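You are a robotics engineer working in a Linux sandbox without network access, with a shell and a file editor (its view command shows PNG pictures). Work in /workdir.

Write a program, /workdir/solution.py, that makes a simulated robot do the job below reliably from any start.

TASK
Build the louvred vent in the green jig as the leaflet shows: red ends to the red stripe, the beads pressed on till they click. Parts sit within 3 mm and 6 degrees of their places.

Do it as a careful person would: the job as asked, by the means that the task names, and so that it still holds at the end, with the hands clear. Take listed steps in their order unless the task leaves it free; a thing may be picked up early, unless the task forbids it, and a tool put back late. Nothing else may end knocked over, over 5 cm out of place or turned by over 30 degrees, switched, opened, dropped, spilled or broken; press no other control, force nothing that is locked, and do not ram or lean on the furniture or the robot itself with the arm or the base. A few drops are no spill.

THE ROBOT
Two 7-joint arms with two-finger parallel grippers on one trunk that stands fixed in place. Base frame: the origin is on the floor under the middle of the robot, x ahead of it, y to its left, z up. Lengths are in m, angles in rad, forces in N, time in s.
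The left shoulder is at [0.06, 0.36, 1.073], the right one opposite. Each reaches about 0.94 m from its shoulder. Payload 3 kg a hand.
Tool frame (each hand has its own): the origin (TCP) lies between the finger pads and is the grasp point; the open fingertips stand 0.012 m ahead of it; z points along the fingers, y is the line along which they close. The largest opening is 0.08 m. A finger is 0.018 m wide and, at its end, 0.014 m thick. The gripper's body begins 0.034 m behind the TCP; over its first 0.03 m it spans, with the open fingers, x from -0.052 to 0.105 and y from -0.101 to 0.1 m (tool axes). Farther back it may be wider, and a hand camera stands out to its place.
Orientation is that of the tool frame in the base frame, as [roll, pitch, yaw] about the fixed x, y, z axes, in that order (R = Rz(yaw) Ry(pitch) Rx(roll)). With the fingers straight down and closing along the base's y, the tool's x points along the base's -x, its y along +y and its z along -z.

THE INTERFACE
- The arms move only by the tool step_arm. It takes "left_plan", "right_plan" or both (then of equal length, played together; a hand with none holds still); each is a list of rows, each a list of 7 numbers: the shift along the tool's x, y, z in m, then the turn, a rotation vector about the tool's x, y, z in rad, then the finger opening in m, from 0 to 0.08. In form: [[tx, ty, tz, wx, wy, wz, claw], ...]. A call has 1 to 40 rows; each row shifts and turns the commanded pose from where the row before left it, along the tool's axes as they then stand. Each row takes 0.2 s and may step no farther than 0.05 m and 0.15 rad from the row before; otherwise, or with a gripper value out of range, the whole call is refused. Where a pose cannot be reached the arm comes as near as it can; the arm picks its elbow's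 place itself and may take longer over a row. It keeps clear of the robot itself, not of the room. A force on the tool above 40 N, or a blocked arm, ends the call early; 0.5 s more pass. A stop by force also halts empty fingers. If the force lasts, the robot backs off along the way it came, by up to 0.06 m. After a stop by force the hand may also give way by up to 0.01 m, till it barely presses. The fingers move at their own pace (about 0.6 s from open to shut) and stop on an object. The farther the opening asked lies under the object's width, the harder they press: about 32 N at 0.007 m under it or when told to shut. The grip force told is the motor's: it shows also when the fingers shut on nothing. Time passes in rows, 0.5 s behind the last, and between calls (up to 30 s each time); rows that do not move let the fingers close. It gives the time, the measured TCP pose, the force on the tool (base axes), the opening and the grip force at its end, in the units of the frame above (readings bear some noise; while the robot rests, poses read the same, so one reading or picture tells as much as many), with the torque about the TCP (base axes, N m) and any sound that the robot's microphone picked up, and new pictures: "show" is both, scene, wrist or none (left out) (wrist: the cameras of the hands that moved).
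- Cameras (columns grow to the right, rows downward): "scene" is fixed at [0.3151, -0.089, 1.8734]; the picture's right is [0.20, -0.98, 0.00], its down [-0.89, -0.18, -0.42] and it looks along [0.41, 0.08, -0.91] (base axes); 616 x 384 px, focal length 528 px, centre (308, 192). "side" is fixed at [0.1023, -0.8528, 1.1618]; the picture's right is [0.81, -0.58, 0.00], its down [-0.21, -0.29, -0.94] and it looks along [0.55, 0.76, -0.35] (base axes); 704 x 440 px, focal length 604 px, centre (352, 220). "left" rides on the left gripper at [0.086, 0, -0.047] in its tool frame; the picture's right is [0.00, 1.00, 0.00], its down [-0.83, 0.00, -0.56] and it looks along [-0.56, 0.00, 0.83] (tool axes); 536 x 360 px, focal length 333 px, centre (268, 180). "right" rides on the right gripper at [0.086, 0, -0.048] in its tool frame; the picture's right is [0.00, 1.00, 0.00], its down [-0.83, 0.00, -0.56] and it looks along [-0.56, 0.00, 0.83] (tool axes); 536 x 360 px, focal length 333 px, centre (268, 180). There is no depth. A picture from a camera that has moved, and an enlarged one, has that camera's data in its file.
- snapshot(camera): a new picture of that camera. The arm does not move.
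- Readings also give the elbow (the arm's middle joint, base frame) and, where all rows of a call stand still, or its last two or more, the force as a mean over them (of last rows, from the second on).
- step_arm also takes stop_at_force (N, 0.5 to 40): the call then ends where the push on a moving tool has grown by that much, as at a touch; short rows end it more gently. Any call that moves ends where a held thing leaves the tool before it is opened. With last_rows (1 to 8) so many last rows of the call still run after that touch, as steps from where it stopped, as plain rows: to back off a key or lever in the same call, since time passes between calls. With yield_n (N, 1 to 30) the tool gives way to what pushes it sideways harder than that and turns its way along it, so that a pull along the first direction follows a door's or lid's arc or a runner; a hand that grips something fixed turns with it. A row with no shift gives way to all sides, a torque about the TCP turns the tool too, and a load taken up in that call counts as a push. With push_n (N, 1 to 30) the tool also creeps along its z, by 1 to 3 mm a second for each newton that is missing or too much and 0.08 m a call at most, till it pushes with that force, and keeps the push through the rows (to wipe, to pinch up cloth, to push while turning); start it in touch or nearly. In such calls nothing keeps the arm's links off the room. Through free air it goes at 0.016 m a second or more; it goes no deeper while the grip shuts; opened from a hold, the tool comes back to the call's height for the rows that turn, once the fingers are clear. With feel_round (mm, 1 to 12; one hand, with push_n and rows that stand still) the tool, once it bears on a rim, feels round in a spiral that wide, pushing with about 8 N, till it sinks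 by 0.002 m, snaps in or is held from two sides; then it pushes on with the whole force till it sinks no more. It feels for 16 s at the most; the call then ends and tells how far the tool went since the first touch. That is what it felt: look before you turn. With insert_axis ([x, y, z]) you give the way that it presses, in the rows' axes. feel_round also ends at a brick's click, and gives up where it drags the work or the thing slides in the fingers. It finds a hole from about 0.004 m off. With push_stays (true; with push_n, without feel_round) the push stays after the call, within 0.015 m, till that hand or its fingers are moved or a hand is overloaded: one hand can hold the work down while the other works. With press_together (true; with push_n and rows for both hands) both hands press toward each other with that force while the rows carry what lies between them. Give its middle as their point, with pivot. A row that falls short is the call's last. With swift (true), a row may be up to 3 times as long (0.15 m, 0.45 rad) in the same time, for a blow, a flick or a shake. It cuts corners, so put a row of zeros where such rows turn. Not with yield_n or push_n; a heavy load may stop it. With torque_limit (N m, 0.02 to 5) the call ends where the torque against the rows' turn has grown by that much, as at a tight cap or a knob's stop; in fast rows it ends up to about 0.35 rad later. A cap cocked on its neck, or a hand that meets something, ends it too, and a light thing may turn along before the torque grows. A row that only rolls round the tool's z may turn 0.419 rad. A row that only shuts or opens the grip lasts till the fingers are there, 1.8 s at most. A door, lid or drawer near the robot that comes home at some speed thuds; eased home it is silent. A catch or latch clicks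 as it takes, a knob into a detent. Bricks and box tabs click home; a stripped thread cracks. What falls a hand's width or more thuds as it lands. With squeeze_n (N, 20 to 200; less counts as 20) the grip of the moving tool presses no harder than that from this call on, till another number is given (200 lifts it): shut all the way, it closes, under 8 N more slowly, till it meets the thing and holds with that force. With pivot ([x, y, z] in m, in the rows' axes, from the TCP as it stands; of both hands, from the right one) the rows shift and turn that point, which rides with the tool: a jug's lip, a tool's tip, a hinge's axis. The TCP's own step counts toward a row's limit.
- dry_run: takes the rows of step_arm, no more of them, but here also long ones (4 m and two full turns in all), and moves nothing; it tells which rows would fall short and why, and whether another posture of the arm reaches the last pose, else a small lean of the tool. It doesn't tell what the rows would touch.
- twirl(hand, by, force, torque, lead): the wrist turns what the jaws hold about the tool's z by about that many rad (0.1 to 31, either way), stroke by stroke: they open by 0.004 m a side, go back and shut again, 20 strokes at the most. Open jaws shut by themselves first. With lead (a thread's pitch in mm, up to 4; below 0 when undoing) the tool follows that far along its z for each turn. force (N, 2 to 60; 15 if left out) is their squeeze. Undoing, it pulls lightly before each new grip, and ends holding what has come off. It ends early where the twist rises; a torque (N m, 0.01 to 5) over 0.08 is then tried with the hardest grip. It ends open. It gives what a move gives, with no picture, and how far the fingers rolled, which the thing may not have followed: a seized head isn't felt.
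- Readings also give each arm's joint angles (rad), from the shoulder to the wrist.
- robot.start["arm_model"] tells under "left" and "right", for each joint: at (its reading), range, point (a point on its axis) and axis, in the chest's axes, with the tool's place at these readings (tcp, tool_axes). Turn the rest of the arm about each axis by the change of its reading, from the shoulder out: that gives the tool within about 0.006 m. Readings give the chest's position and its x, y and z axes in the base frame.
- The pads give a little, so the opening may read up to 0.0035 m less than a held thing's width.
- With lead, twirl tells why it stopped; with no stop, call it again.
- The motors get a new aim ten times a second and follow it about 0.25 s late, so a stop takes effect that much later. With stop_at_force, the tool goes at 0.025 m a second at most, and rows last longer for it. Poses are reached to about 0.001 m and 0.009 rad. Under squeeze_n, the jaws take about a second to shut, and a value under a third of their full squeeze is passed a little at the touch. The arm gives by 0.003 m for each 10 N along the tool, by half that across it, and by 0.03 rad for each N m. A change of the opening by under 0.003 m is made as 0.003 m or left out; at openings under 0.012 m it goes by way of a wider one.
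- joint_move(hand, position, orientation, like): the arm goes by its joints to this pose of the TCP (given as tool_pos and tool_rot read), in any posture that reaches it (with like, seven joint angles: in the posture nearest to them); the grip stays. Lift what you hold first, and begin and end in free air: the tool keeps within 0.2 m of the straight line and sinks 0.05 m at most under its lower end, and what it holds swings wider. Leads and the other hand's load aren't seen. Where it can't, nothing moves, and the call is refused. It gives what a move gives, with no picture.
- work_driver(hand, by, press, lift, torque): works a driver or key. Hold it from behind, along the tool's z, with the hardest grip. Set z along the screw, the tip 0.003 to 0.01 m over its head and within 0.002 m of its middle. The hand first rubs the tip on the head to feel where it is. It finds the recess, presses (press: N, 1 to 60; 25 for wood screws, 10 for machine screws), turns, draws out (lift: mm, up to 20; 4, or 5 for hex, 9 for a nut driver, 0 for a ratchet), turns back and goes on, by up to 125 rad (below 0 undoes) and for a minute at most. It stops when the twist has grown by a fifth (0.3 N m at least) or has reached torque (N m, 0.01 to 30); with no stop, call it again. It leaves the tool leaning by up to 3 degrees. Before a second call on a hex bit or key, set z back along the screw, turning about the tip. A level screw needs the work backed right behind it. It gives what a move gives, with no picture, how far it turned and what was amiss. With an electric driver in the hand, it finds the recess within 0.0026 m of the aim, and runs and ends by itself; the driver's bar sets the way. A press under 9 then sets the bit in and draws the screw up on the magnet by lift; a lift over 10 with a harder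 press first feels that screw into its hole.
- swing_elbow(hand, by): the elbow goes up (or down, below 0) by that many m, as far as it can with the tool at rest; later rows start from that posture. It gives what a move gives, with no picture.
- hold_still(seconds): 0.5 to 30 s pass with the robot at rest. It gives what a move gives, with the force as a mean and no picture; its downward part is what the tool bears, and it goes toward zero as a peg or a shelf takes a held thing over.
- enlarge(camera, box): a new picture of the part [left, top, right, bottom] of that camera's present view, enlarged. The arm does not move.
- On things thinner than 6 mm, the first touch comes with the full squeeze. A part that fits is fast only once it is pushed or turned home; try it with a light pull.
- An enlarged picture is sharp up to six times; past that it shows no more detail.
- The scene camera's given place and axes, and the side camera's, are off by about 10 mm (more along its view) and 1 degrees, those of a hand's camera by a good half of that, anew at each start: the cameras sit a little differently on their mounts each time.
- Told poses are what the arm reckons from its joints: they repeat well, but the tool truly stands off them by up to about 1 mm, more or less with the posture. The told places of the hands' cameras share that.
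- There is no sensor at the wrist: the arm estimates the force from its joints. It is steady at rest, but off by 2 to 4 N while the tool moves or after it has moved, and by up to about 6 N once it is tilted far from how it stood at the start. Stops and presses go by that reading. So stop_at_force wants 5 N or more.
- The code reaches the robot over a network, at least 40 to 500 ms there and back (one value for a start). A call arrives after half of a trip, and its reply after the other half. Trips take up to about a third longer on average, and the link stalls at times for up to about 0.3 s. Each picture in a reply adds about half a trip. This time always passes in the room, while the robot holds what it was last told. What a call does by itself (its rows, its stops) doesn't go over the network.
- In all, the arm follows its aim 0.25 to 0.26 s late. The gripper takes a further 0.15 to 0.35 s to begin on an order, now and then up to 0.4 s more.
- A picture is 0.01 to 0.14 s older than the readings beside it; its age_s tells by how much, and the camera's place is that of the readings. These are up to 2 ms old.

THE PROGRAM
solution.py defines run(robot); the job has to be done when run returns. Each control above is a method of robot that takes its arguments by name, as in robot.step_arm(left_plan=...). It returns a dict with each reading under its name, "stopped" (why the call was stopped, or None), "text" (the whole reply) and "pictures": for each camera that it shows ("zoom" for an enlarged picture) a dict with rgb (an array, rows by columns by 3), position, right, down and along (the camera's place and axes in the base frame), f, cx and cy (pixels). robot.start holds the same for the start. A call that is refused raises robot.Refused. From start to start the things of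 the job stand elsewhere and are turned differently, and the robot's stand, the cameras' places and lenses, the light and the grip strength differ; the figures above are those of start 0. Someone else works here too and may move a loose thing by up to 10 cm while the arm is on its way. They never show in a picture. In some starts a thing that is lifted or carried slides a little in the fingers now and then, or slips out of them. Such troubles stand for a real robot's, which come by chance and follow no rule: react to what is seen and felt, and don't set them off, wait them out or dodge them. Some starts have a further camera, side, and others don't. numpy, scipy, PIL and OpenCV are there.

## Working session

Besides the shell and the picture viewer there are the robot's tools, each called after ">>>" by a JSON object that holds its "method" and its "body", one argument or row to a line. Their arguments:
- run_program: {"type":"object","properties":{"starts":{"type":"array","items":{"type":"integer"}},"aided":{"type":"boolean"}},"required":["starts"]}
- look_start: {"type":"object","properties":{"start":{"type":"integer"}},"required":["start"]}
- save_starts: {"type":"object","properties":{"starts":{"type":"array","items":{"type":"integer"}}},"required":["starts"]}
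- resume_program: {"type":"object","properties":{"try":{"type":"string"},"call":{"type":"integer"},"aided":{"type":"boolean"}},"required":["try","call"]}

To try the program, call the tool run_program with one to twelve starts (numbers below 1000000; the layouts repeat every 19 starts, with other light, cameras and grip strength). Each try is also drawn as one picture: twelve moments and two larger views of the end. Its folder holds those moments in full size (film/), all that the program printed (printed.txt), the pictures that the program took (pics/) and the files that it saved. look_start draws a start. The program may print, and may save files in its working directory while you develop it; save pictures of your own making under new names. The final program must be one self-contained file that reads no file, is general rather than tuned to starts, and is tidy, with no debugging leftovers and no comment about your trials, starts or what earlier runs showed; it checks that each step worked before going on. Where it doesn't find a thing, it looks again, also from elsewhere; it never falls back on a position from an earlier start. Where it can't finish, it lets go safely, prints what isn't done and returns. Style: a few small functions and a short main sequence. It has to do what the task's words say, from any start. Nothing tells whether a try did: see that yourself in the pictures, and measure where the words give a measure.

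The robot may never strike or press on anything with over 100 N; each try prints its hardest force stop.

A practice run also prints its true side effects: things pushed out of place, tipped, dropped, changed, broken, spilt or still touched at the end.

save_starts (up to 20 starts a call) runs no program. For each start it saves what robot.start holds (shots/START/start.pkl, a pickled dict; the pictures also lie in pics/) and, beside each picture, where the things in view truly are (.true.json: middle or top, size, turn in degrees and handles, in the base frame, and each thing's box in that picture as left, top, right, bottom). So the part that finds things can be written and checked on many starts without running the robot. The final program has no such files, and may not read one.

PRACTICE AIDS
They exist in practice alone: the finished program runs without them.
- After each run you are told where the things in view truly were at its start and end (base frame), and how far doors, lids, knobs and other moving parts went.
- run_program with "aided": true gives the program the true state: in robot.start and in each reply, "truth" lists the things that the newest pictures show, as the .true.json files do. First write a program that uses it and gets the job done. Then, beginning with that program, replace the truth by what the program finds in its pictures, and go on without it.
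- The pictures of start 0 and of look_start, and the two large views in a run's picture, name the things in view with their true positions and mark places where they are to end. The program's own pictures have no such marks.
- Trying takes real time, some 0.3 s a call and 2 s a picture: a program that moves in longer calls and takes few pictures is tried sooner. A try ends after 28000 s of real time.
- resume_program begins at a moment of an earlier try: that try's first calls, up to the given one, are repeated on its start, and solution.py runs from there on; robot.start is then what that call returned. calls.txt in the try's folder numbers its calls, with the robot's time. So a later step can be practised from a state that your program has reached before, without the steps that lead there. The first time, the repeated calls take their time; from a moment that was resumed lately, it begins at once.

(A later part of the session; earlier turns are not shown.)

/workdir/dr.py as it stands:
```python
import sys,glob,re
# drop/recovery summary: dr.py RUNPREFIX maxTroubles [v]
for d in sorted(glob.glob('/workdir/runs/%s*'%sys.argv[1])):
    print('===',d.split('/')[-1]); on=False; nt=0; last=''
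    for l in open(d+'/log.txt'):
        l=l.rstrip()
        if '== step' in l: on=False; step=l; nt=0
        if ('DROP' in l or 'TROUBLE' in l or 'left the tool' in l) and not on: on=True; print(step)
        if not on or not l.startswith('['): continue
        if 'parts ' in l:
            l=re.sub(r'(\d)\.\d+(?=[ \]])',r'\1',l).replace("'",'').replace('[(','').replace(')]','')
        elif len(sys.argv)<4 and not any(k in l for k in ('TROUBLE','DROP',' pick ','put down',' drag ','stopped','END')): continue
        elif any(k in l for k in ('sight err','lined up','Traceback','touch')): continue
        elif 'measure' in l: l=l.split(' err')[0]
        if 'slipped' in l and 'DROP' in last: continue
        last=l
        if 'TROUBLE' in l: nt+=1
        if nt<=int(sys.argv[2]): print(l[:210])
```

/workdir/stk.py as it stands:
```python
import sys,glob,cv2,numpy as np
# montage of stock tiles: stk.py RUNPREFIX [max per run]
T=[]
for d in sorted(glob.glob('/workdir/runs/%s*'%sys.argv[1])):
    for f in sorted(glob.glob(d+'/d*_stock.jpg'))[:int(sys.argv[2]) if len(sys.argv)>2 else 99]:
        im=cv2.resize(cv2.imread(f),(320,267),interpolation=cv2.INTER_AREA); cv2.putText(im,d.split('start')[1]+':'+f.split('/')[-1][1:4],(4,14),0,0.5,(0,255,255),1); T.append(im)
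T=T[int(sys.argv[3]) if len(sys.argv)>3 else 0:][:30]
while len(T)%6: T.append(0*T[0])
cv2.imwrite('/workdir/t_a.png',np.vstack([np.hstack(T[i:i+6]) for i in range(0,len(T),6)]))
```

>>> {"method": "run_program", "body": {
  "starts": [91,92,93,94,95,96,97,98,99,100]
}}

```text
start 91: the program ran to its end; ended at 1332 s after 657 calls; force stops 1, the hardest at 40 N; side effects: none; picture: runs/056_start91/film.png
truly, at the start (base frame, m): near stile middle [0.765, -0.394, 0.751], turned 167.0 degrees; far stile middle [0.721, -0.47, 0.751], turned -1.0 degrees; end rail middle [0.857, 0.2, 0.747], turned 77.0 degrees; end rail middle [0.853, -0.089, 0.747], turned 175.0 degrees; louvre slat middle [0.655, 0.255, 0.751], turned -90.0 degrees; louvre slat middle [0.655, 0.219, 0.751], turned -90.0 degrees; louvre slat middle [0.655, 0.183, 0.751], turned -90.0 degrees; louvre slat middle [0.655, 0.147, 0.751], turned -90.0 degrees; louvre slat middle [0.655, 0.111, 0.751], turned -90.0 degrees; louvre slat middle [0.655, 0.075, 0.751], turned -90.0 degrees; face bead middle [0.72, -0.522, 0.728], turned 0.0 degrees; face bead middle [0.725, -0.669, 0.728], turned -169.0 degrees
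truly, at the end (base frame, m): near stile middle [0.622, -0.15, 0.761], turned -90.0 degrees; far stile middle [0.798, -0.151, 0.761], turned -90.0 degrees; end rail middle [0.711, -0.016, 0.757], turned 90.0 degrees; end rail middle [0.71, -0.284, 0.757], turned 90.0 degrees; louvre slat middle [0.71, -0.059, 0.76], turned -90.0 degrees; louvre slat middle [0.71, -0.095, 0.76], turned -90.0 degrees; louvre slat middle [0.711, -0.131, 0.76], turned -90.0 degrees; louvre slat middle [0.71, -0.167, 0.76], turned -90.0 degrees; louvre slat middle [0.71, -0.203, 0.76], turned -90.0 degrees; louvre slat middle [0.71, -0.239, 0.76], turned -90.0 degrees; face bead middle [0.802, -0.151, 0.789], turned 90.0 degrees; face bead middle [0.618, -0.15, 0.789], turned -90.0 degrees
Trouble: the end rail slipped out of the left hand.
Trouble: the slat slipped out of the left hand.
Trouble: the slat slipped out of the right hand.
Trouble: the bead slipped out of the right hand.
Trouble: the bead slipped out of the left hand.
built 12 t=1332

start 92: the program ran to its end; ended at 1635 s after 694 calls; force stops 0; side effects: none; picture: runs/056_start92/film.png
truly, at the start (base frame, m): near stile middle [0.877, -0.251, 0.751], turned -10.0 degrees; far stile middle [0.709, -0.322, 0.751], turned 2.0 degrees; end rail middle [0.915, 0.125, 0.747], turned -16.0 degrees; end rail middle [0.838, 0.317, 0.747], turned -19.0 degrees; louvre slat middle [0.655, 0.405, 0.751], turned -90.0 degrees; louvre slat middle [0.655, 0.369, 0.751], turned -90.0 degrees; louvre slat middle [0.655, 0.333, 0.751], turned -90.0 degrees; louvre slat middle [0.655, 0.297, 0.751], turned -90.0 degrees; louvre slat middle [0.655, 0.261, 0.751], turned -90.0 degrees; louvre slat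 middle [0.655, 0.225, 0.751], turned -90.0 degrees; face bead middle [0.778, -0.384, 0.728], turned 4.0 degrees; face bead middle [0.818, -0.503, 0.728], turned -11.0 degrees
truly, at the end (base frame, m): near stile middle [0.622, 0.0, 0.761], turned -90.0 degrees; far stile middle [0.798, 0.0, 0.761], turned -90.0 degrees; end rail middle [0.71, -0.134, 0.757], turned 90.0 degrees; end rail middle [0.709, 0.134, 0.757], turned -90.0 degrees; louvre slat middle [0.711, 0.091, 0.76], turned -90.0 degrees; louvre slat middle [0.711, 0.055, 0.76], turned -90.0 degrees; louvre slat middle [0.711, 0.019, 0.76], turned -90.0 degrees; louvre slat middle [0.71, -0.017, 0.76], turned -90.0 degrees; louvre slat middle [0.709, -0.053, 0.76], turned 90.0 degrees; louvre slat middle [0.71, -0.089, 0.76], turned -90.0 degrees; face bead middle [0.802, 0.0, 0.789], turned 90.0 degrees; face bead middle [0.618, 0.0, 0.789], turned 90.0 degrees
Trouble: the near stile slipped out of the right hand.
Trouble: the end rail slipped out of the left hand.
Trouble: the slat slipped out of the left hand.
Trouble: the slat slipped out of the right hand.
Trouble: the slat had to be slid free.
Trouble: the bead slipped out of the right hand.
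built 12 t=1634

start 93: the program ran to its end; ended at 805 s after 385 calls; force stops 0; side effects: none; picture: runs/056_start93/film.png
truly, at the start (base frame, m): near stile middle [0.886, -0.08, 0.751], turned 77.0 degrees; far stile middle [0.702, -0.272, 0.751], turned 1.0 degrees; end rail middle [0.783, 0.55, 0.747], turned 100.0 degrees; end rail middle [0.895, 0.284, 0.747], turned 130.0 degrees; louvre slat middle [0.655, 0.455, 0.751], turned -90.0 degrees; louvre slat middle [0.655, 0.419, 0.751], turned -90.0 degrees; louvre slat middle [0.655, 0.383, 0.751], turned -90.0 degrees; louvre slat middle [0.655, 0.347, 0.751], turned -90.0 degrees; louvre slat middle [0.655, 0.311, 0.751], turned -90.0 degrees; louvre slat middle [0.655, 0.275, 0.751], turned -90.0 degrees; face bead middle [0.814, -0.343, 0.728], turned 179.0 degrees; face bead middle [0.837, -0.445, 0.728], turned -17.0 degrees
truly, at the end (base frame, m): near stile middle [0.622, 0.05, 0.761], turned -90.0 degrees; far stile middle [0.798, 0.05, 0.761], turned -90.0 degrees; end rail middle [0.71, 0.184, 0.757], turned 90.0 degrees; end rail middle [0.71, -0.084, 0.757], turned 90.0 degrees; louvre slat middle [0.71, 0.141, 0.76], turned -90.0 degrees; louvre slat middle [0.71, 0.105, 0.76], turned -90.0 degrees; louvre slat middle [0.71, 0.069, 0.76], turned -90.0 degrees; louvre slat middle [0.71, 0.033, 0.76], turned -90.0 degrees; louvre slat middle [0.71, -0.003, 0.76], turned -90.0 degrees; louvre slat middle [0.71, -0.039, 0.76], turned -90.0 degrees; face bead middle [0.802, 0.05, 0.789], turned -90.0 degrees; face bead middle [0.618, 0.05, 0.789], turned 90.0 degrees
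built 12 t=805

start 94: the simulator could not run this start; take another

start 95: the program ran to its end; ended at 1054 s after 513 calls; force stops 0; side effects: none; picture: runs/056_start95/film.png
truly, at the start (base frame, m): near stile middle [0.811, -0.19, 0.751], turned -170.0 degrees; far stile middle [0.755, -0.275, 0.751], turned 1.0 degrees; end rail middle [0.906, 0.091, 0.747], turned 36.0 degrees; end rail middle [0.81, 0.398, 0.747], turned -30.0 degrees; louvre slat middle [0.655, 0.455, 0.751], turned -90.0 degrees; louvre slat middle [0.655, 0.419, 0.751], turned -90.0 degrees; louvre slat middle [0.655, 0.383, 0.751], turned -90.0 degrees; louvre slat middle [0.655, 0.347, 0.751], turned -90.0 degrees; louvre slat middle [0.655, 0.311, 0.751], turned -90.0 degrees; louvre slat middle [0.655, 0.275, 0.751], turned -90.0 degrees; face bead middle [0.72, -0.322, 0.728], turned 0.0 degrees; face bead middle [0.788, -0.459, 0.728], turned 36.0 degrees
truly, at the end (base frame, m): near stile middle [0.622, 0.05, 0.761], turned -90.0 degrees; far stile middle [0.798, 0.05, 0.761], turned -90.0 degrees; end rail middle [0.71, -0.084, 0.757], turned 90.0 degrees; end rail middle [0.71, 0.184, 0.757], turned -90.0 degrees; louvre slat middle [0.71, 0.141, 0.76], turned -90.0 degrees; louvre slat middle [0.709, 0.105, 0.76], turned -90.0 degrees; louvre slat middle [0.709, 0.069, 0.76], turned -90.0 degrees; louvre slat middle [0.711, 0.033, 0.76], turned -90.0 degrees; louvre slat middle [0.71, -0.003, 0.76], turned -90.0 degrees; louvre slat middle [0.709, -0.039, 0.76], turned -90.0 degrees; face bead middle [0.802, 0.05, 0.789], turned 90.0 degrees; face bead middle [0.618, 0.05, 0.789], turned 90.0 degrees
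Trouble: the slat slipped out of the left hand.
Trouble: the bead slipped out of the right hand.
Trouble: the right hand missed the bead.
built 12 t=1054

start 96: the program ran to its end; ended at 1225 s after 558 calls; force stops 0; side effects: none; picture: runs/056_start96/film.png
truly, at the start (base frame, m): near stile middle [0.741, -0.212, 0.751], turned 8.0 degrees; far stile middle [0.679, -0.287, 0.751], turned 3.0 degrees; end rail middle [0.82, 0.437, 0.747], turned 143.0 degrees; end rail middle [0.835, 0.218, 0.747], turned 2.0 degrees; louvre slat middle [0.655, 0.405, 0.751], turned -90.0 degrees; louvre slat middle [0.655, 0.369, 0.751], turned -90.0 degrees; louvre slat middle [0.655, 0.333, 0.751], turned -90.0 degrees; louvre slat middle [0.655, 0.297, 0.751], turned -90.0 degrees; louvre slat middle [0.655, 0.261, 0.751], turned -90.0 degrees; louvre slat middle [0.655, 0.225, 0.751], turned -90.0 degrees; face bead middle [0.753, -0.361, 0.728], turned -2.0 degrees; face bead middle [0.699, -0.484, 0.728], turned -178.0 degrees
truly, at the end (base frame, m): near stile middle [0.622, 0.001, 0.761], turned -90.0 degrees; far stile middle [0.798, 0.001, 0.761], turned -90.0 degrees; end rail middle [0.71, 0.134, 0.757], turned 90.0 degrees; end rail middle [0.71, -0.134, 0.757], turned 90.0 degrees; louvre slat middle [0.71, 0.091, 0.76], turned -90.0 degrees; louvre slat middle [0.71, 0.055, 0.76], turned -90.0 degrees; louvre slat middle [0.711, 0.019, 0.76], turned -90.0 degrees; louvre slat middle [0.71, -0.017, 0.76], turned -90.0 degrees; louvre slat middle [0.711, -0.053, 0.76], turned 90.0 degrees; louvre slat middle [0.712, -0.089, 0.76], turned -90.0 degrees; face bead middle [0.802, 0.001, 0.789], turned 90.0 degrees;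 face bead middle [0.618, 0.001, 0.789], turned -90.0 degrees
Trouble: the near stile slipped out of the right hand.
Trouble: the slat slipped out of the left hand.
Trouble: the slat slipped out of the left hand.
Trouble: something is in the way of the bead.
built 12 t=1225

start 97: the program ran to its end; ended at 1297 s after 640 calls; force stops 0; side effects: none; picture: runs/056_start97/film.png
truly, at the start (base frame, m): near stile middle [0.824, -0.358, 0.751], turned -9.0 degrees; far stile middle [0.79, -0.443, 0.751], turned -2.0 degrees; end rail middle [0.787, 0.251, 0.747], turned -3.0 degrees; end rail middle [0.843, 0.037, 0.747], turned 178.0 degrees; louvre slat middle [0.655, 0.255, 0.751], turned -90.0 degrees; louvre slat middle [0.655, 0.219, 0.751], turned -90.0 degrees; louvre slat middle [0.655, 0.183, 0.751], turned -90.0 degrees; louvre slat middle [0.655, 0.147, 0.751], turned -90.0 degrees; louvre slat middle [0.655, 0.111, 0.751], turned -90.0 degrees; louvre slat middle [0.655, 0.075, 0.751], turned -90.0 degrees; face bead middle [0.73, -0.517, 0.728], turned -9.0 degrees; face bead middle [0.696, -0.648, 0.728], turned 177.0 degrees
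truly, at the end (base frame, m): near stile middle [0.622, -0.149, 0.761], turned -90.0 degrees; far stile middle [0.798, -0.149, 0.761], turned -90.0 degrees; end rail middle [0.71, -0.015, 0.757], turned 90.0 degrees; end rail middle [0.71, -0.284, 0.757], turned 90.0 degrees; louvre slat middle [0.71, -0.059, 0.76], turned -90.0 degrees; louvre slat middle [0.709, -0.095, 0.76], turned -90.0 degrees; louvre slat middle [0.709, -0.131, 0.76], turned -90.0 degrees; louvre slat middle [0.71, -0.167, 0.76], turned -90.0 degrees; louvre slat middle [0.71, -0.203, 0.76], turned -90.0 degrees; louvre slat middle [0.71, -0.239, 0.76], turned -90.0 degrees; face bead middle [0.802, -0.149, 0.789], turned 90.0 degrees; face bead middle [0.618, -0.149, 0.789], turned -90.0 degrees
Trouble: the near stile slipped out of the right hand.
Trouble: the near stile slipped out of the right hand.
Trouble: the end rail slipped out of the left hand.
Trouble: the slat slipped out of the right hand.
Trouble: the slat slipped out of the right hand.
built 12 t=1297

start 98: the program ran to its end; ended at 1046 s after 553 calls; force stops 0; side effects: none; picture: runs/056_start98/film.png
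truly, at the start (base frame, m): near stile middle [0.727, -0.265, 0.751], turned -16.0 degrees; far stile middle [0.685, -0.364, 0.751], turned 2.0 degrees; end rail middle [0.694, 0.416, 0.747], turned -103.0 degrees; end rail middle [0.915, 0.201, 0.747], turned -162.0 degrees; louvre slat middle [0.655, 0.355, 0.751], turned -90.0 degrees; louvre slat middle [0.655, 0.319, 0.751], turned -90.0 degrees; louvre slat middle [0.655, 0.283, 0.751], turned -90.0 degrees; louvre slat middle [0.655, 0.247, 0.751], turned -90.0 degrees; louvre slat middle [0.655, 0.211, 0.751], turned -90.0 degrees; louvre slat middle [0.655, 0.175, 0.751], turned -90.0 degrees; face bead middle [0.776, -0.457, 0.728], turned -6.0 degrees; face bead middle [0.742, -0.551, 0.728], turned 9.0 degrees
truly, at the end (base frame, m): near stile middle [0.622, -0.05, 0.761], turned -90.0 degrees; far stile middle [0.798, -0.049, 0.761], turned -90.0 degrees; end rail middle [0.71, 0.084, 0.757], turned -90.0 degrees; end rail middle [0.71, -0.184, 0.757], turned -90.0 degrees; louvre slat middle [0.71, 0.041, 0.76], turned -90.0 degrees; louvre slat middle [0.71, 0.005, 0.76], turned -90.0 degrees; louvre slat middle [0.709, -0.031, 0.76], turned 90.0 degrees; louvre slat middle [0.711, -0.067, 0.76], turned 90.0 degrees; louvre slat middle [0.71, -0.103, 0.76], turned -90.0 degrees; louvre slat middle [0.711, -0.139, 0.76], turned -90.0 degrees; face bead middle [0.802, -0.049, 0.789], turned 90.0 degrees; face bead middle [0.618, -0.05, 0.789], turned 90.0 degrees
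Trouble: the slat slipped out of the left hand.
Trouble: the slat slipped out of the left hand.
Trouble: the slat slipped out of the right hand.
built 12 t=1046

start 99: the program ran to its end; ended at 3636 s after 1471 calls; force stops 0; side effects: wj slat6 on the floor; picture: runs/056_start99/film.png
truly, at the start (base frame, m): near stile middle [0.772, -0.287, 0.751], turned 4.0 degrees; far stile middle [0.711, -0.42, 0.751], turned -3.0 degrees; end rail middle [0.855, 0.039, 0.747], turned 19.0 degrees; end rail middle [0.686, 0.411, 0.747], turned -144.0 degrees; louvre slat middle [0.655, 0.305, 0.751], turned -90.0 degrees; louvre slat middle [0.655, 0.269, 0.751], turned -90.0 degrees; louvre slat middle [0.655, 0.233, 0.751], turned -90.0 degrees; louvre slat middle [0.655, 0.197, 0.751], turned -90.0 degrees; louvre slat middle [0.655, 0.161, 0.751], turned -90.0 degrees; louvre slat middle [0.655, 0.125, 0.751], turned -90.0 degrees; face bead middle [0.751, -0.611, 0.728], turned -56.0 degrees; face bead middle [0.701, -0.357, 0.728], turned -176.0 degrees
truly, at the end (base frame, m): near stile middle [0.622, -0.1, 0.761], turned -90.0 degrees; far stile middle [0.798, -0.099, 0.761], turned -90.0 degrees; end rail middle [0.71, -0.234, 0.757], turned -90.0 degrees; end rail middle [0.711, 0.034, 0.757], turned -90.0 degrees; louvre slat middle [0.709, -0.009, 0.76], turned 90.0 degrees; louvre slat middle [0.709, -0.045, 0.76], turned 90.0 degrees; louvre slat middle [0.711, -0.153, 0.76], turned -90.0 degrees; louvre slat middle [0.71, -0.081, 0.76], turned -90.0 degrees; louvre slat middle [0.709, -0.117, 0.76], turned -90.0 degrees; louvre slat middle [0.299, -0.449, 0.003], turned 51.0 degrees; face bead middle [0.751,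 -0.611, 0.728], turned -56.0 degrees; face bead middle [0.701, -0.357, 0.728], turned -176.0 degrees
Trouble: the far stile slipped out of the right hand.
Trouble: the end rail slipped out of the left hand.
Trouble: the slat slipped out of the left hand.
Trouble: the slat had to be slid free.
Trouble: the left hand falls short.
Trouble: the left hand was stopped in row 20 (left hand): the arm was blocked; the commanded pose is now the measured one.
Trouble: the slat slipped out of the right hand.
Trouble: the slat slipped out of the right hand.
Trouble: the left hand was stopped in row 18 (left hand): the arm was blocked; the commanded pose is now the measured one.
Trouble: the right hand was stopped in row 8 (left hand): the arm was blocked; the commanded pose is now the measured one.
Trouble: the right hand was stopped in row 21 (left hand): the arm was blocked; the commanded pose is now the measured one.
Trouble: the slat slipped out of the right hand.
Trouble: the right hand falls short.
Trouble: the slat is no longer where it was.
Trouble: the right hand falls short.
Trouble: no slat is in sight and in reach.
Trouble: no slat is in sight and in reach.
Trouble: no slat is in sight and in reach.
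Trouble: no slat is in sight and in reach.
Trouble: no slat is in sight and in reach.
Trouble: no slat is in sight and in reach.
Trouble: no slat is in sight and in reach.
Trouble: no slat is in sight and in reach.
FAILED the same step went wrong again and again
built 9 t=3636

start 100: the program ran to its end; ended at 1969 s after 838 calls; force stops 0; side effects: none; picture: runs/056_start100/film.png
truly, at the start (base frame, m): near stile middle [0.7, -0.295, 0.751], turned 1.0 degrees; far stile middle [0.69, -0.354, 0.751], turned 179.0 degrees; end rail middle [0.852, -0.008, 0.747], turned -1.0 degrees; end rail middle [0.856, 0.311, 0.747], turned 34.0 degrees; louvre slat middle [0.655, 0.355, 0.751], turned -90.0 degrees; louvre slat middle [0.655, 0.319, 0.751], turned -90.0 degrees; louvre slat middle [0.655, 0.283, 0.751], turned -90.0 degrees; louvre slat middle [0.655, 0.247, 0.751], turned -90.0 degrees; louvre slat middle [0.655, 0.211, 0.751], turned -90.0 degrees; louvre slat middle [0.655, 0.175, 0.751], turned -90.0 degrees; face bead middle [0.755, -0.414, 0.728], turned 5.0 degrees; face bead middle [0.716, -0.523, 0.728], turned -19.0 degrees
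truly, at the end (base frame, m): near stile middle [0.622, -0.049, 0.761], turned -90.0 degrees; far stile middle [0.798, -0.049, 0.761], turned -90.0 degrees; end rail middle [0.71, -0.184, 0.757], turned -90.0 degrees; end rail middle [0.711, 0.084, 0.757], turned 90.0 degrees; louvre slat middle [0.709, 0.041, 0.76], turned -90.0 degrees; louvre slat middle [0.71, 0.005, 0.76], turned -90.0 degrees; louvre slat middle [0.71, -0.031, 0.76], turned 90.0 degrees; louvre slat middle [0.71, -0.067, 0.76], turned 90.0 degrees; louvre slat middle [0.711, -0.103, 0.76], turned -90.0 degrees; louvre slat middle [0.71, -0.139, 0.76], turned -90.0 degrees; face bead middle [0.802, -0.049, 0.789], turned 90.0 degrees; face bead middle [0.574, -0.037, 0.728], turned 90.0 degrees
Trouble: the near stile slipped out of the right hand.
Trouble: the end rail slipped out of the left hand.
Trouble: the slat slipped out of the left hand.
Trouble: the slat had to be slid free.
Trouble: the bead slipped out of the right hand.
Trouble: the bead had to be slid free.
Trouble: the bead had to be slid free.
Trouble: the bead had to be slid free.
Trouble: the bead had to be slid free.
Trouble: the bead had to be slid free.
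Trouble: the bead had to be slid free.
Trouble: the bead had to be slid free.
FAILED the same step went wrong again and again
built 11 t=1969
```

```bash
cd /workdir; python3 dr.py 056_start99 12 v | sed -n '/step [4-9]/,$p' | cut -c1-200 | head -110
```

```text
[300] == step 4 t=681
[311] DROP left [688.0 -53.7 859.4 | 147.82 8.71 174.41]
[349] parts 12 pic 34 lost slat, [726 -43 840 | 31 -0 -0]), (slat, [654 124 751 | -4 -0 0] new slat, [703 84 734 | -63 0 179], 0.81), (slat, [645 125 751 | -0 -0 -0], 0.85
[351]   drag [-0.06    0.0001  0.    ] [2.21 1.05 -3.19 | 0.02 0.23 0.18] [ 0.7 -0.5 -1.3]
[352]   dragged [15.91 57.39 1.80 | 0.25 0.17 0.18] [1.3 0.4 3.6]
[353] TROUBLE the slat had to be slid free
[381] parts 12 pic 35 lost slat, [703 84 734 | -63 0 179] new slat, [645 83 734 | -62 0 179], 0.84
[381] pick left slat 75/10/+/27 skew 30 open 26
[384]   seen 0.77 [0.58 0.69 1.14 | -0.05 0.91 -0.10]
[394] TROUBLE the left hand falls short
[397]   put down [639.3 366.2 745.1 | 0.00 0.00 90.00]
[398]    ! ['the left forearm leant on something, up to 15 N', 'stopped in row 20 (left hand): the arm was blocked; the commanded pose is now the measured one']
[398] TROUBLE the left hand was stopped in row 20 (left hand): the arm was blocked; the commanded pose is now the measured one
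[401]   put down [639.3 366.2 745.1 | 0.00 0.00 90.00]
[403]    ! ['the left forearm leant on something, up to 46 N', 'hardest press of base, trunk or arm so far: 46 N', 'stopped in row 6 (left hand): the arm was blocked (forearm on something outside); th
[432] parts 12 pic 37 lost slat, [639 368 745 | -0 0 90] new slat, [638 380 745 | 0 -0 90], 0.75
[432] pick left slat 50/-30/+/18 skew 0 open 34
[434]   seen 0.70 [-0.39 0.97 -0.02 | -0.08 0.03 -0.18]
[443]   measure 0.62 0.60
[448]   started [1.19 -3.67 44.13 | 0.03 -0.14 0.13] [ 0.6 -0.7 -0.7]
[451]   in [0.63 -3.21 34.23 | 0.28 -0.11 -0.01] short 28.0 [-2.6 -0.5  0.9]
[457]   pushed right from 34.5 to -0.0 [ 0.6 -4.4  0.4]
[463]   inspect 0.93 0.93 [-0.00 0.13 0.49 | 1.16 -0.11 -0.01]
[463] == step 5 t=1080
[485] DROP right [649.6 -85.8 880.7 | 165.99 15.58 -133.90]
[515] parts 12 pic 46 lost slat, [682 -45 879 | -14 15 -133] new slat, [650 -13 805 | -0 -0 71], 0.85
[515] pick right slat -12/0/-/16 skew 0 open 34
[518]   seen 0.93 [0.37 -0.43 -0.33 | -0.01 0.03 0.17]
[528]   examine 0.94 1.00 in hand [-0.96 -0.10 3.56 | 0.01 0.08 0.03]
[531]   measure 0.91 1.00
[537]   started [-0.92 0.25 44.46 | -0.08 -0.53 0.05] [ 1.4 -3.7 -0.4]
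[539]   in [-0.71 0.31 6.32 | -0.13 -0.52 0.04] short 8.0 [ 1.4 -3.2  0. ]
[546]   inspect 0.87 0.89 [-0.00 0.08 0.67 | 0.96 0.02 0.05]
[546] == step 6 t=1259
[556] DROP right [654.3 56.1 858.7 | 164.21 9.68 177.50]
[595] parts 11 pic 54 lost slat, [694 61 837 | 15 -0 0]), (slat, [655 161 751 | -0 0 -0] new slat, [668 172 762 | -36 -0 -179], 0.80
[628] parts 12 pic 55 lost slat, [694 61 837 | 15 -0 0]), (slat, [655 161 751 | -0 0 -0] new slat, [654 157 751 | 0 0 -0], 0.69
[628] pick right slat -75/20/-/28 skew 10 open 30
[630]   seen 0.85 [-0.61 -0.38 -0.13 | 0.06 0.01 0.46]
[641]   examine 0.96 1.00 in hand [1.51 -1.26 9.09 | -0.15 -4.90 0.46]
[642]    ! ['the left forearm leant on something, up to 36 N', 'hardest press of base, trunk or arm so far: 46 N', 'stopped in row 18 (left hand): the arm was blocked; the commanded pose is now the me
[642] TROUBLE the left hand was stopped in row 18 (left hand): the arm was blocked; the commanded pose is now the measured one
[645]   put down [789.3 -473.8 745.1 | 0.00 0.00 135.00]
[652]    ! ['the left forearm leant on something, up to 12 N', 'hardest press of base, trunk or arm so far: 46 N', 'stopped in row 8 (left hand): the arm was blocked; the commanded pose is now the mea
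[652] TROUBLE the right hand was stopped in row 8 (left hand): the arm was blocked; the commanded pose is now the measured one
[657]    ! ['the left forearm leant on something, up to 44 N', 'hardest press of base, trunk or arm so far: 46 N', 'stopped in row 21 (left hand): the arm was blocked; the commanded pose is now the me
[657] TROUBLE the right hand was stopped in row 21 (left hand): the arm was blocked; the commanded pose is now the measured one
[676] parts 12
[676] pick right slat -38/0/-/16 skew 0 open 26
[679]   seen 0.95 [-0.54 1.78 -0.42 | 0.07 0.06 0.26]
[688]   measure 0.89 1.00
[693]   started [0.28 -3.85 44.56 | 0.26 -0.35 -0.07] [ 1.3 -3.7  2.5]
[695]   in [0.12 -2.49 34.53 | 0.36 -0.18 -0.30] short 28.0 [ 0.9 -3.8 -1.4]
[699]   pushed right from 34.9 to 0.9 [ 0.8 -3.9 -0.2]
[704]   inspect 0.93 0.93 [0.00 0.09 0.43 | 0.98 -0.18 0.01]
[734] == step 8 t=1714
[745] DROP right [638.4 129.7 839.4 | -179.79 0.11 -179.51]
[774] parts 12 pic 69 lost slat, [652 128 823 | -0 -0 -0] new slat, [646 80 735 | -61 -0 -179], 0.89
[774] pick right slat 75/10/+/27 skew 30 open 30
[777]   seen 0.79 [-1.27 0.04 -1.60 | -0.04 0.07 0.09]
[784] TROUBLE the right hand falls short
[804] parts 12
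[804] pick right slat 75/10/+/27 skew 30 open 30
[807]   seen 0.40 [0.85 -1.04 -0.38 | -0.15 0.46 0.06]
[807] TROUBLE the slat is no longer where it was
[836] parts 12 pic 72 lost slat, [647 83 734 | -61 0 179] new slat, [647 83 734 | -62 -0 -179], 0.86
[836] pick right slat 75/10/+/27 skew 30 open 26
[839]   seen 0.73 [-0.42 -0.33 -0.93 | -0.12 -0.04 0.06]
[849] TROUBLE the right hand falls short
[852]   put down [669.3 -443.8 745.1 | 0.00 0.00 150.00]
[857]    ! ['heard: thud, thud', 'hardest press of base, trunk or arm so far: 46 N']
[882] parts 11 pic 74 lost slat, [668 -443 745 | -0 0 149] new []
[905] parts 11 pic 75 lost slat, [668 -443 745 | -0 0 149] new []
[929] parts 11 pic 76 lost slat, [668 -443 745 | -0 0 149] new []
[929] pick right slat 12/0/+/16 skew 0 open 34
[931]   seen 0.88 [-0.71 -0.69 -0.65 | 0.01 -0.04 -0.03]
[940]   measure 0.91 1.00
[946]   started [-0.57 0.08 44.72 | -0.00 0.14 -0.01] [ 0.9 -3.4 -0.7]
[948]   in [-0.58 0.23 26.31 | -0.06 0.16 0.01] short 28.0 [ 0.5 -2.4 -0.5]
[952]   pushed right from 26.5 to 0.8 [ 0.3 -4.   0.2]
[957]   inspect 0.96 0.96 [0.00 -0.45 -0.39 | 0.96 -0.41 0.25]
[957] == step 9 t=2248
[957] TROUBLE no slat is in sight and in reach
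[985] parts 11 pic 82 lost slat, [668 -443 745 | -0 0 149] new []
[1008] parts 11 pic 83 lost slat, [668 -443 745 | -0 0 149] new []
[1031] parts 11 pic 84 lost slat, [668 -443 745 | -0 0 149] new []
[1031] TROUBLE no slat is in sight and in reach
[1057] parts 11 pic 85 lost slat, [668 -443 745 | -0 0 149] new []
[1080] parts 11 pic 86 lost slat, [668 -443 745 | -0 0 149] new []
[1103] parts 11 pic 87 lost slat, [668 -443 745 | -0 0 149] new []
[1103] TROUBLE no slat is in sight and in reach
[1129] parts 11 pic 88 lost slat, [668 -443 745 | -0 0 149] new []
[1153] parts 11 pic 89 lost slat, [668 -443 745 | -0 0 149] new []
[1176] parts 11 pic 90 lost slat, [668 -443 745 | -0 0 149] new []
[1176] TROUBLE no slat is in sight and in reach
[1202] parts 11 pic 91 lost slat, [668 -443 745 | -0 0 149] new []
[1225] parts 11 pic 92 lost slat, [668 -443 745 | -0 0 149] new []
[1248] parts 11 pic 93 lost slat, [668 -443 745 | -0 0 149] new []
[1248] TROUBLE no slat is in sight and in reach
[1274] parts 11 pic 94 lost slat, [668 -443 745 | -0 0 149] new []
[1298] parts 11 pic 95 lost slat, [668 -443 745 | -0 0 149] new []
[1321] parts 11 pic 96 lost slat, [668 -443 745 | -0 0 149] new []
[1321] TROUBLE no slat is in sight and in reach
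[1347] parts 11 pic 97 lost slat, [668 -443 745 | -0 0 149] new []
[1370] parts 11 pic 98 lost slat, [668 -443 745 | -0 0 149] new []
[1394] parts 11 pic 99 lost slat, [668 -443 745 | -0 0 149] new []
[1394] TROUBLE no slat is in sight and in reach
[1421] parts 11 pic 100 lost slat, [668 -443 745 | -0 0 149] new []
[1445] parts 11 pic 101 lost slat, [668 -443 745 | -0 0 149] new []
[1468] parts 11 pic 102 lost slat, [668 -443 745 | -0 0 149] new []
```

```bash
cd /workdir; python3 dr.py 056_start100 4 | tail -14; for s in 92 95 96; do python3 dr.py 056_start$s 4 | grep -B5 -A3 "slid free\|missed\|in the way"; done; grep -h "stopped in" runs/056_start91/log.txt | grep -v touch | cut -c1-200; python3 stk.py 056_start99 12; cp t_a.png t_b.png; python3 stk.py 056_start100 6; python3 -c "
import cv2,numpy as np
cv2.imwrite('t_a.png',np.vstack([cv2.imread('t_b.png'),cv2.imread('t_a.png')]))"
```

```text
[619] parts 12 pic 75 lost bead, [562 -50 847 | -0 -0 -89] new bead, [573 -52 728 | -0 0 90], 0.92
[622]   drag [-0.0003  0.096   0.    ] [0.03 -0.77 -1.33 | -0.02 0.11 -0.02] [ 0.6 -0.3  0.4]
[624] TROUBLE the bead had to be slid free
[653] parts 12 pic 76 lost bead, [573 -52 728 | -0 0 90] new bead, [573 -52 728 | -0 0 90], 0.93
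[656]   drag [-0.0002  0.096   0.    ] [-0.59 -0.68 -1.13 | 0.09 -0.29 0.09] [-0.1  1.2  0.4]
[659] TROUBLE the bead had to be slid free
[689] parts 12 pic 77 lost bead, [573 -52 728 | -0 0 90] new bead, [573 -53 728 | 0 -0 -89], 0.93
[692]   drag [ 0.0003 -0.096   0.    ] [-0.47 0.50 -0.93 | -0.09 0.11 0.01] [-0.7 -2.  -0.7]
[695] TROUBLE the bead had to be slid free
[725] parts 12 pic 78 lost bead, [573 -53 728 | 0 -0 -89] new bead, [573 -52 728 | -0 0 90], 0.92
[728]   drag [-0.0001  0.096   0.    ] [-0.52 -1.48 -1.23 | 0.03 0.29 -0.19] [ 0.3  0.  -0.3]
[730] TROUBLE the bead had to be slid free
[760] parts 12 pic 79 lost bead, [573 -52 728 | -0 0 90] new bead, [573 -53 728 | 0 -0 -89], 0.93
[762]   drag [ 0.0003 -0.096   0.    ] [-0.33 1.26 -0.93 | -0.09 -0.11 0.01] [ 1.  -0.7  0.2]
[360] pick left slat 50/0/+/16 skew 0 open 18
[459] == step 9 t=1075
[470] DROP right [685.3 -141.4 830.0 | 144.39 7.79 174.18]
[499] parts 12 pic 67 lost slat, [709 -127 813 | 35 0 0] new slat, [706 -203 725 | -90 0 5], 0.87
[502]   drag [0.0597 0.0057 0.    ] [0.35 -0.32 5.31 | 0.21 -0.11 -0.03] [ 0.1 -1.3  2.3]
[504] TROUBLE the slat had to be slid free
[533] parts 12 pic 68 lost slat, [706 -203 725 | -90 0 5] new slat, [687 -279 725 | -89 -0 5], 0.93
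[533] pick right slat -50/0/-/0 skew 0 open 75
[593] == step 10 t=1398
[251] pick left slat -75/0/-/-0 skew 0 open 75
[395] == step 10 t=800
[407] DROP right [801.4 -37.9 817.0 | -179.97 9.91 -90.01]
[435] parts 12 pic 61 lost bead, [797 50 809 | -0 -0 89] new bead, [801 50 788 | 0 -0 -90], 0.84
[442] == step 11 t=908
[450] TROUBLE the right hand missed the bead
[478] parts 12 pic 64 lost bead, [788 -460 727 | -0 0 36] new bead, [774 -557 728 | -0 0 -143], 0.81
[478] pick right bead 38/0/+/8 skew 0 open 60
[267] == step 6 t=570
[276] DROP left [663.8 -41.9 853.6 | 144.90 0.00 179.74]
[305] parts 12 pic 37 lost slat, [716 -33 840 | 35 -0 0] new slat, [716 6 765 | -87 15 -173], 0.89
[309] pick right slat -62/0/-/0 skew 0 open 75
[485] == step 11 t=1069
[492] TROUBLE something is in the way of the bead
[520] parts 12 pic 68 lost bead, [698 -487 727 | -0 0 2] new bead, [668 -531 728 | -0 -0 2], 0.79
[520] pick right bead -38/0/-/8 skew 0 open 60
[184]    ! ['heard: thud', 'stopped in row 5 (left hand): the held thing left the tool; the commanded pose is now the measured one']
[399]    ! ['stopped in row 6 (right hand): the force on the tool passed its limit at 40 N (the readings are from after the stop); the commanded pose is now the measured one']
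[495]    ! ['stopped in row 1 (left hand): the held thing left the tool; the commanded pose is now the measured one']
```

View /workdir/t_a.png

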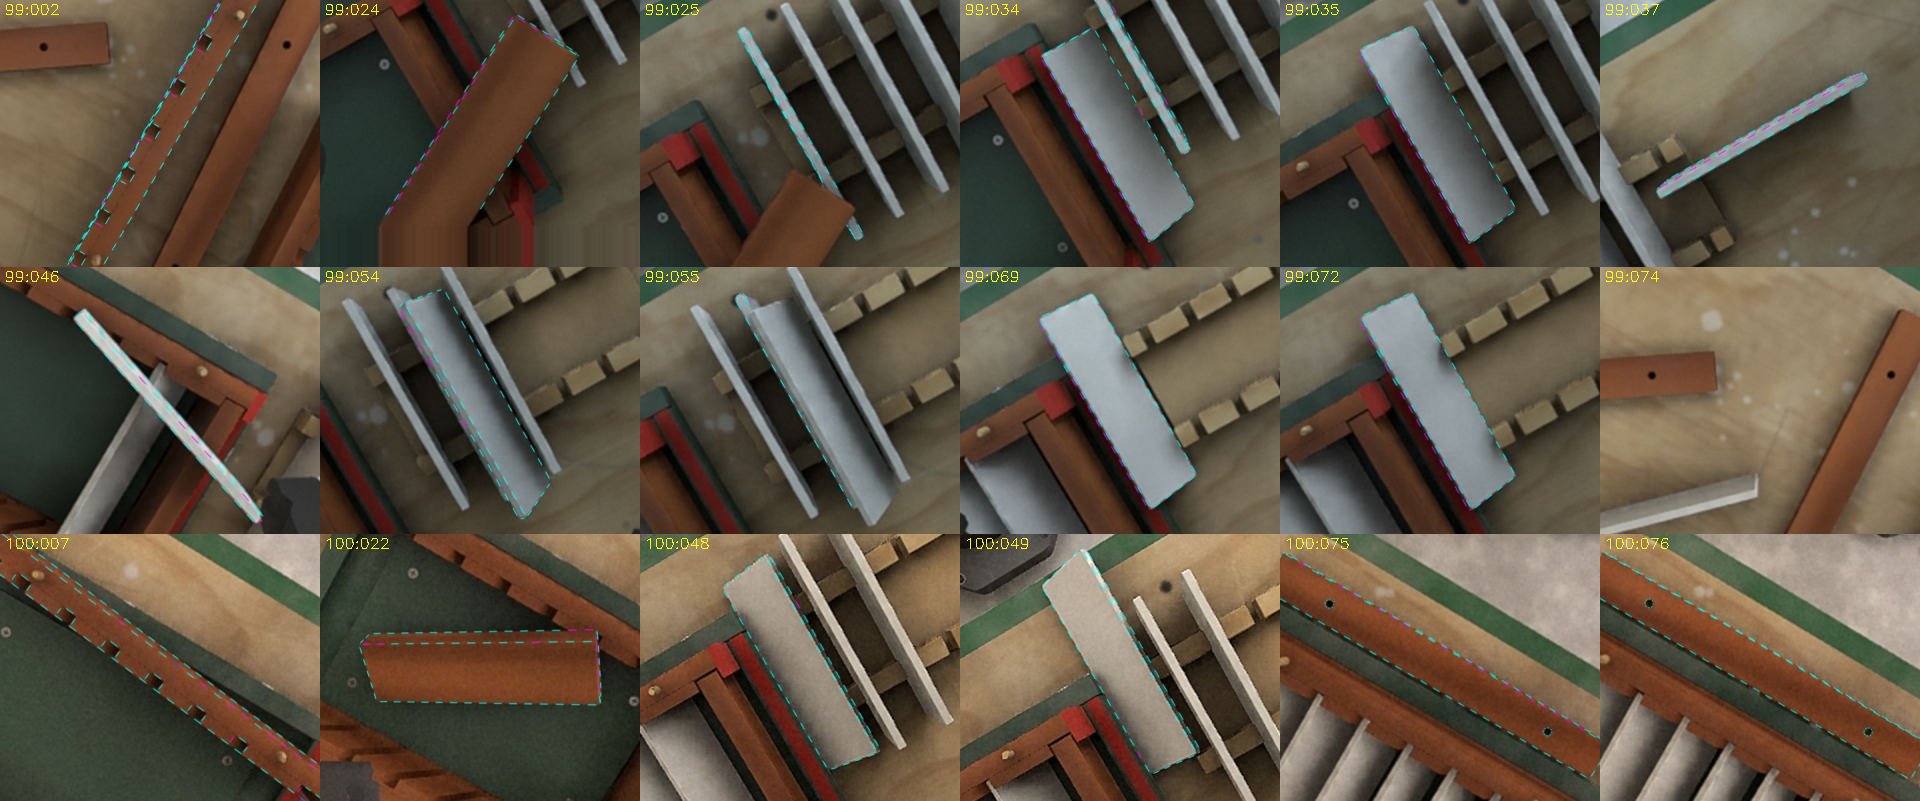

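```bash
cd /workdir; ls; wc -l src/*.py; cat final.sh; cat build.sh
```

```text
__pycache__
b_old.py
build.sh
dev
dr.py
e1.py
e2.py
e3.py
e4.py
ed.py
final.sh
final_053.py
flt.awk
lg.sh
mont.py
o1.txt
o10.pkl
o2.txt
pics
runs
shots
show.sh
sm.sh
solution.py
src
src_020
src_024
src_050
src_053
src_055
start0
stk.py
sur
sur2
t.py
t10.py
t11.py
t12.py
t13.py
t14.py
t15.py
t16.py
t17.py
t18.py
t19.py
t2.py
t20.py
t3.py
t4.py
t5.py
t6.py
t7.py
t8.py
t9.py
t_0.png
t_4.png
t_a.png
t_b.png
tools_m.py
  220 src/a_geometry.py
  281 src/b_vision.py
  224 src/c_motion.py
  275 src/d_finding.py
  181 src/e_planning.py
  384 src/f_building.py
   19 src/g_main.py
 1584 total
#!/bin/bash
cd /workdir; cat src/*.py | grep -v '#DEV' > solution.py; python3 -m py_compile solution.py; grep -n 'DEBUG\|dlog\|LOG\|dpic' solution.py; awk 'length>120{print FILENAME": "FNR": "length}' solution.py; wc -l solution.py
#!/bin/bash
# usage: build.sh main.py
cd /workdir; cat src/*.py dev/tail.py $1 > solution.py; python3 -m py_compile solution.py
```

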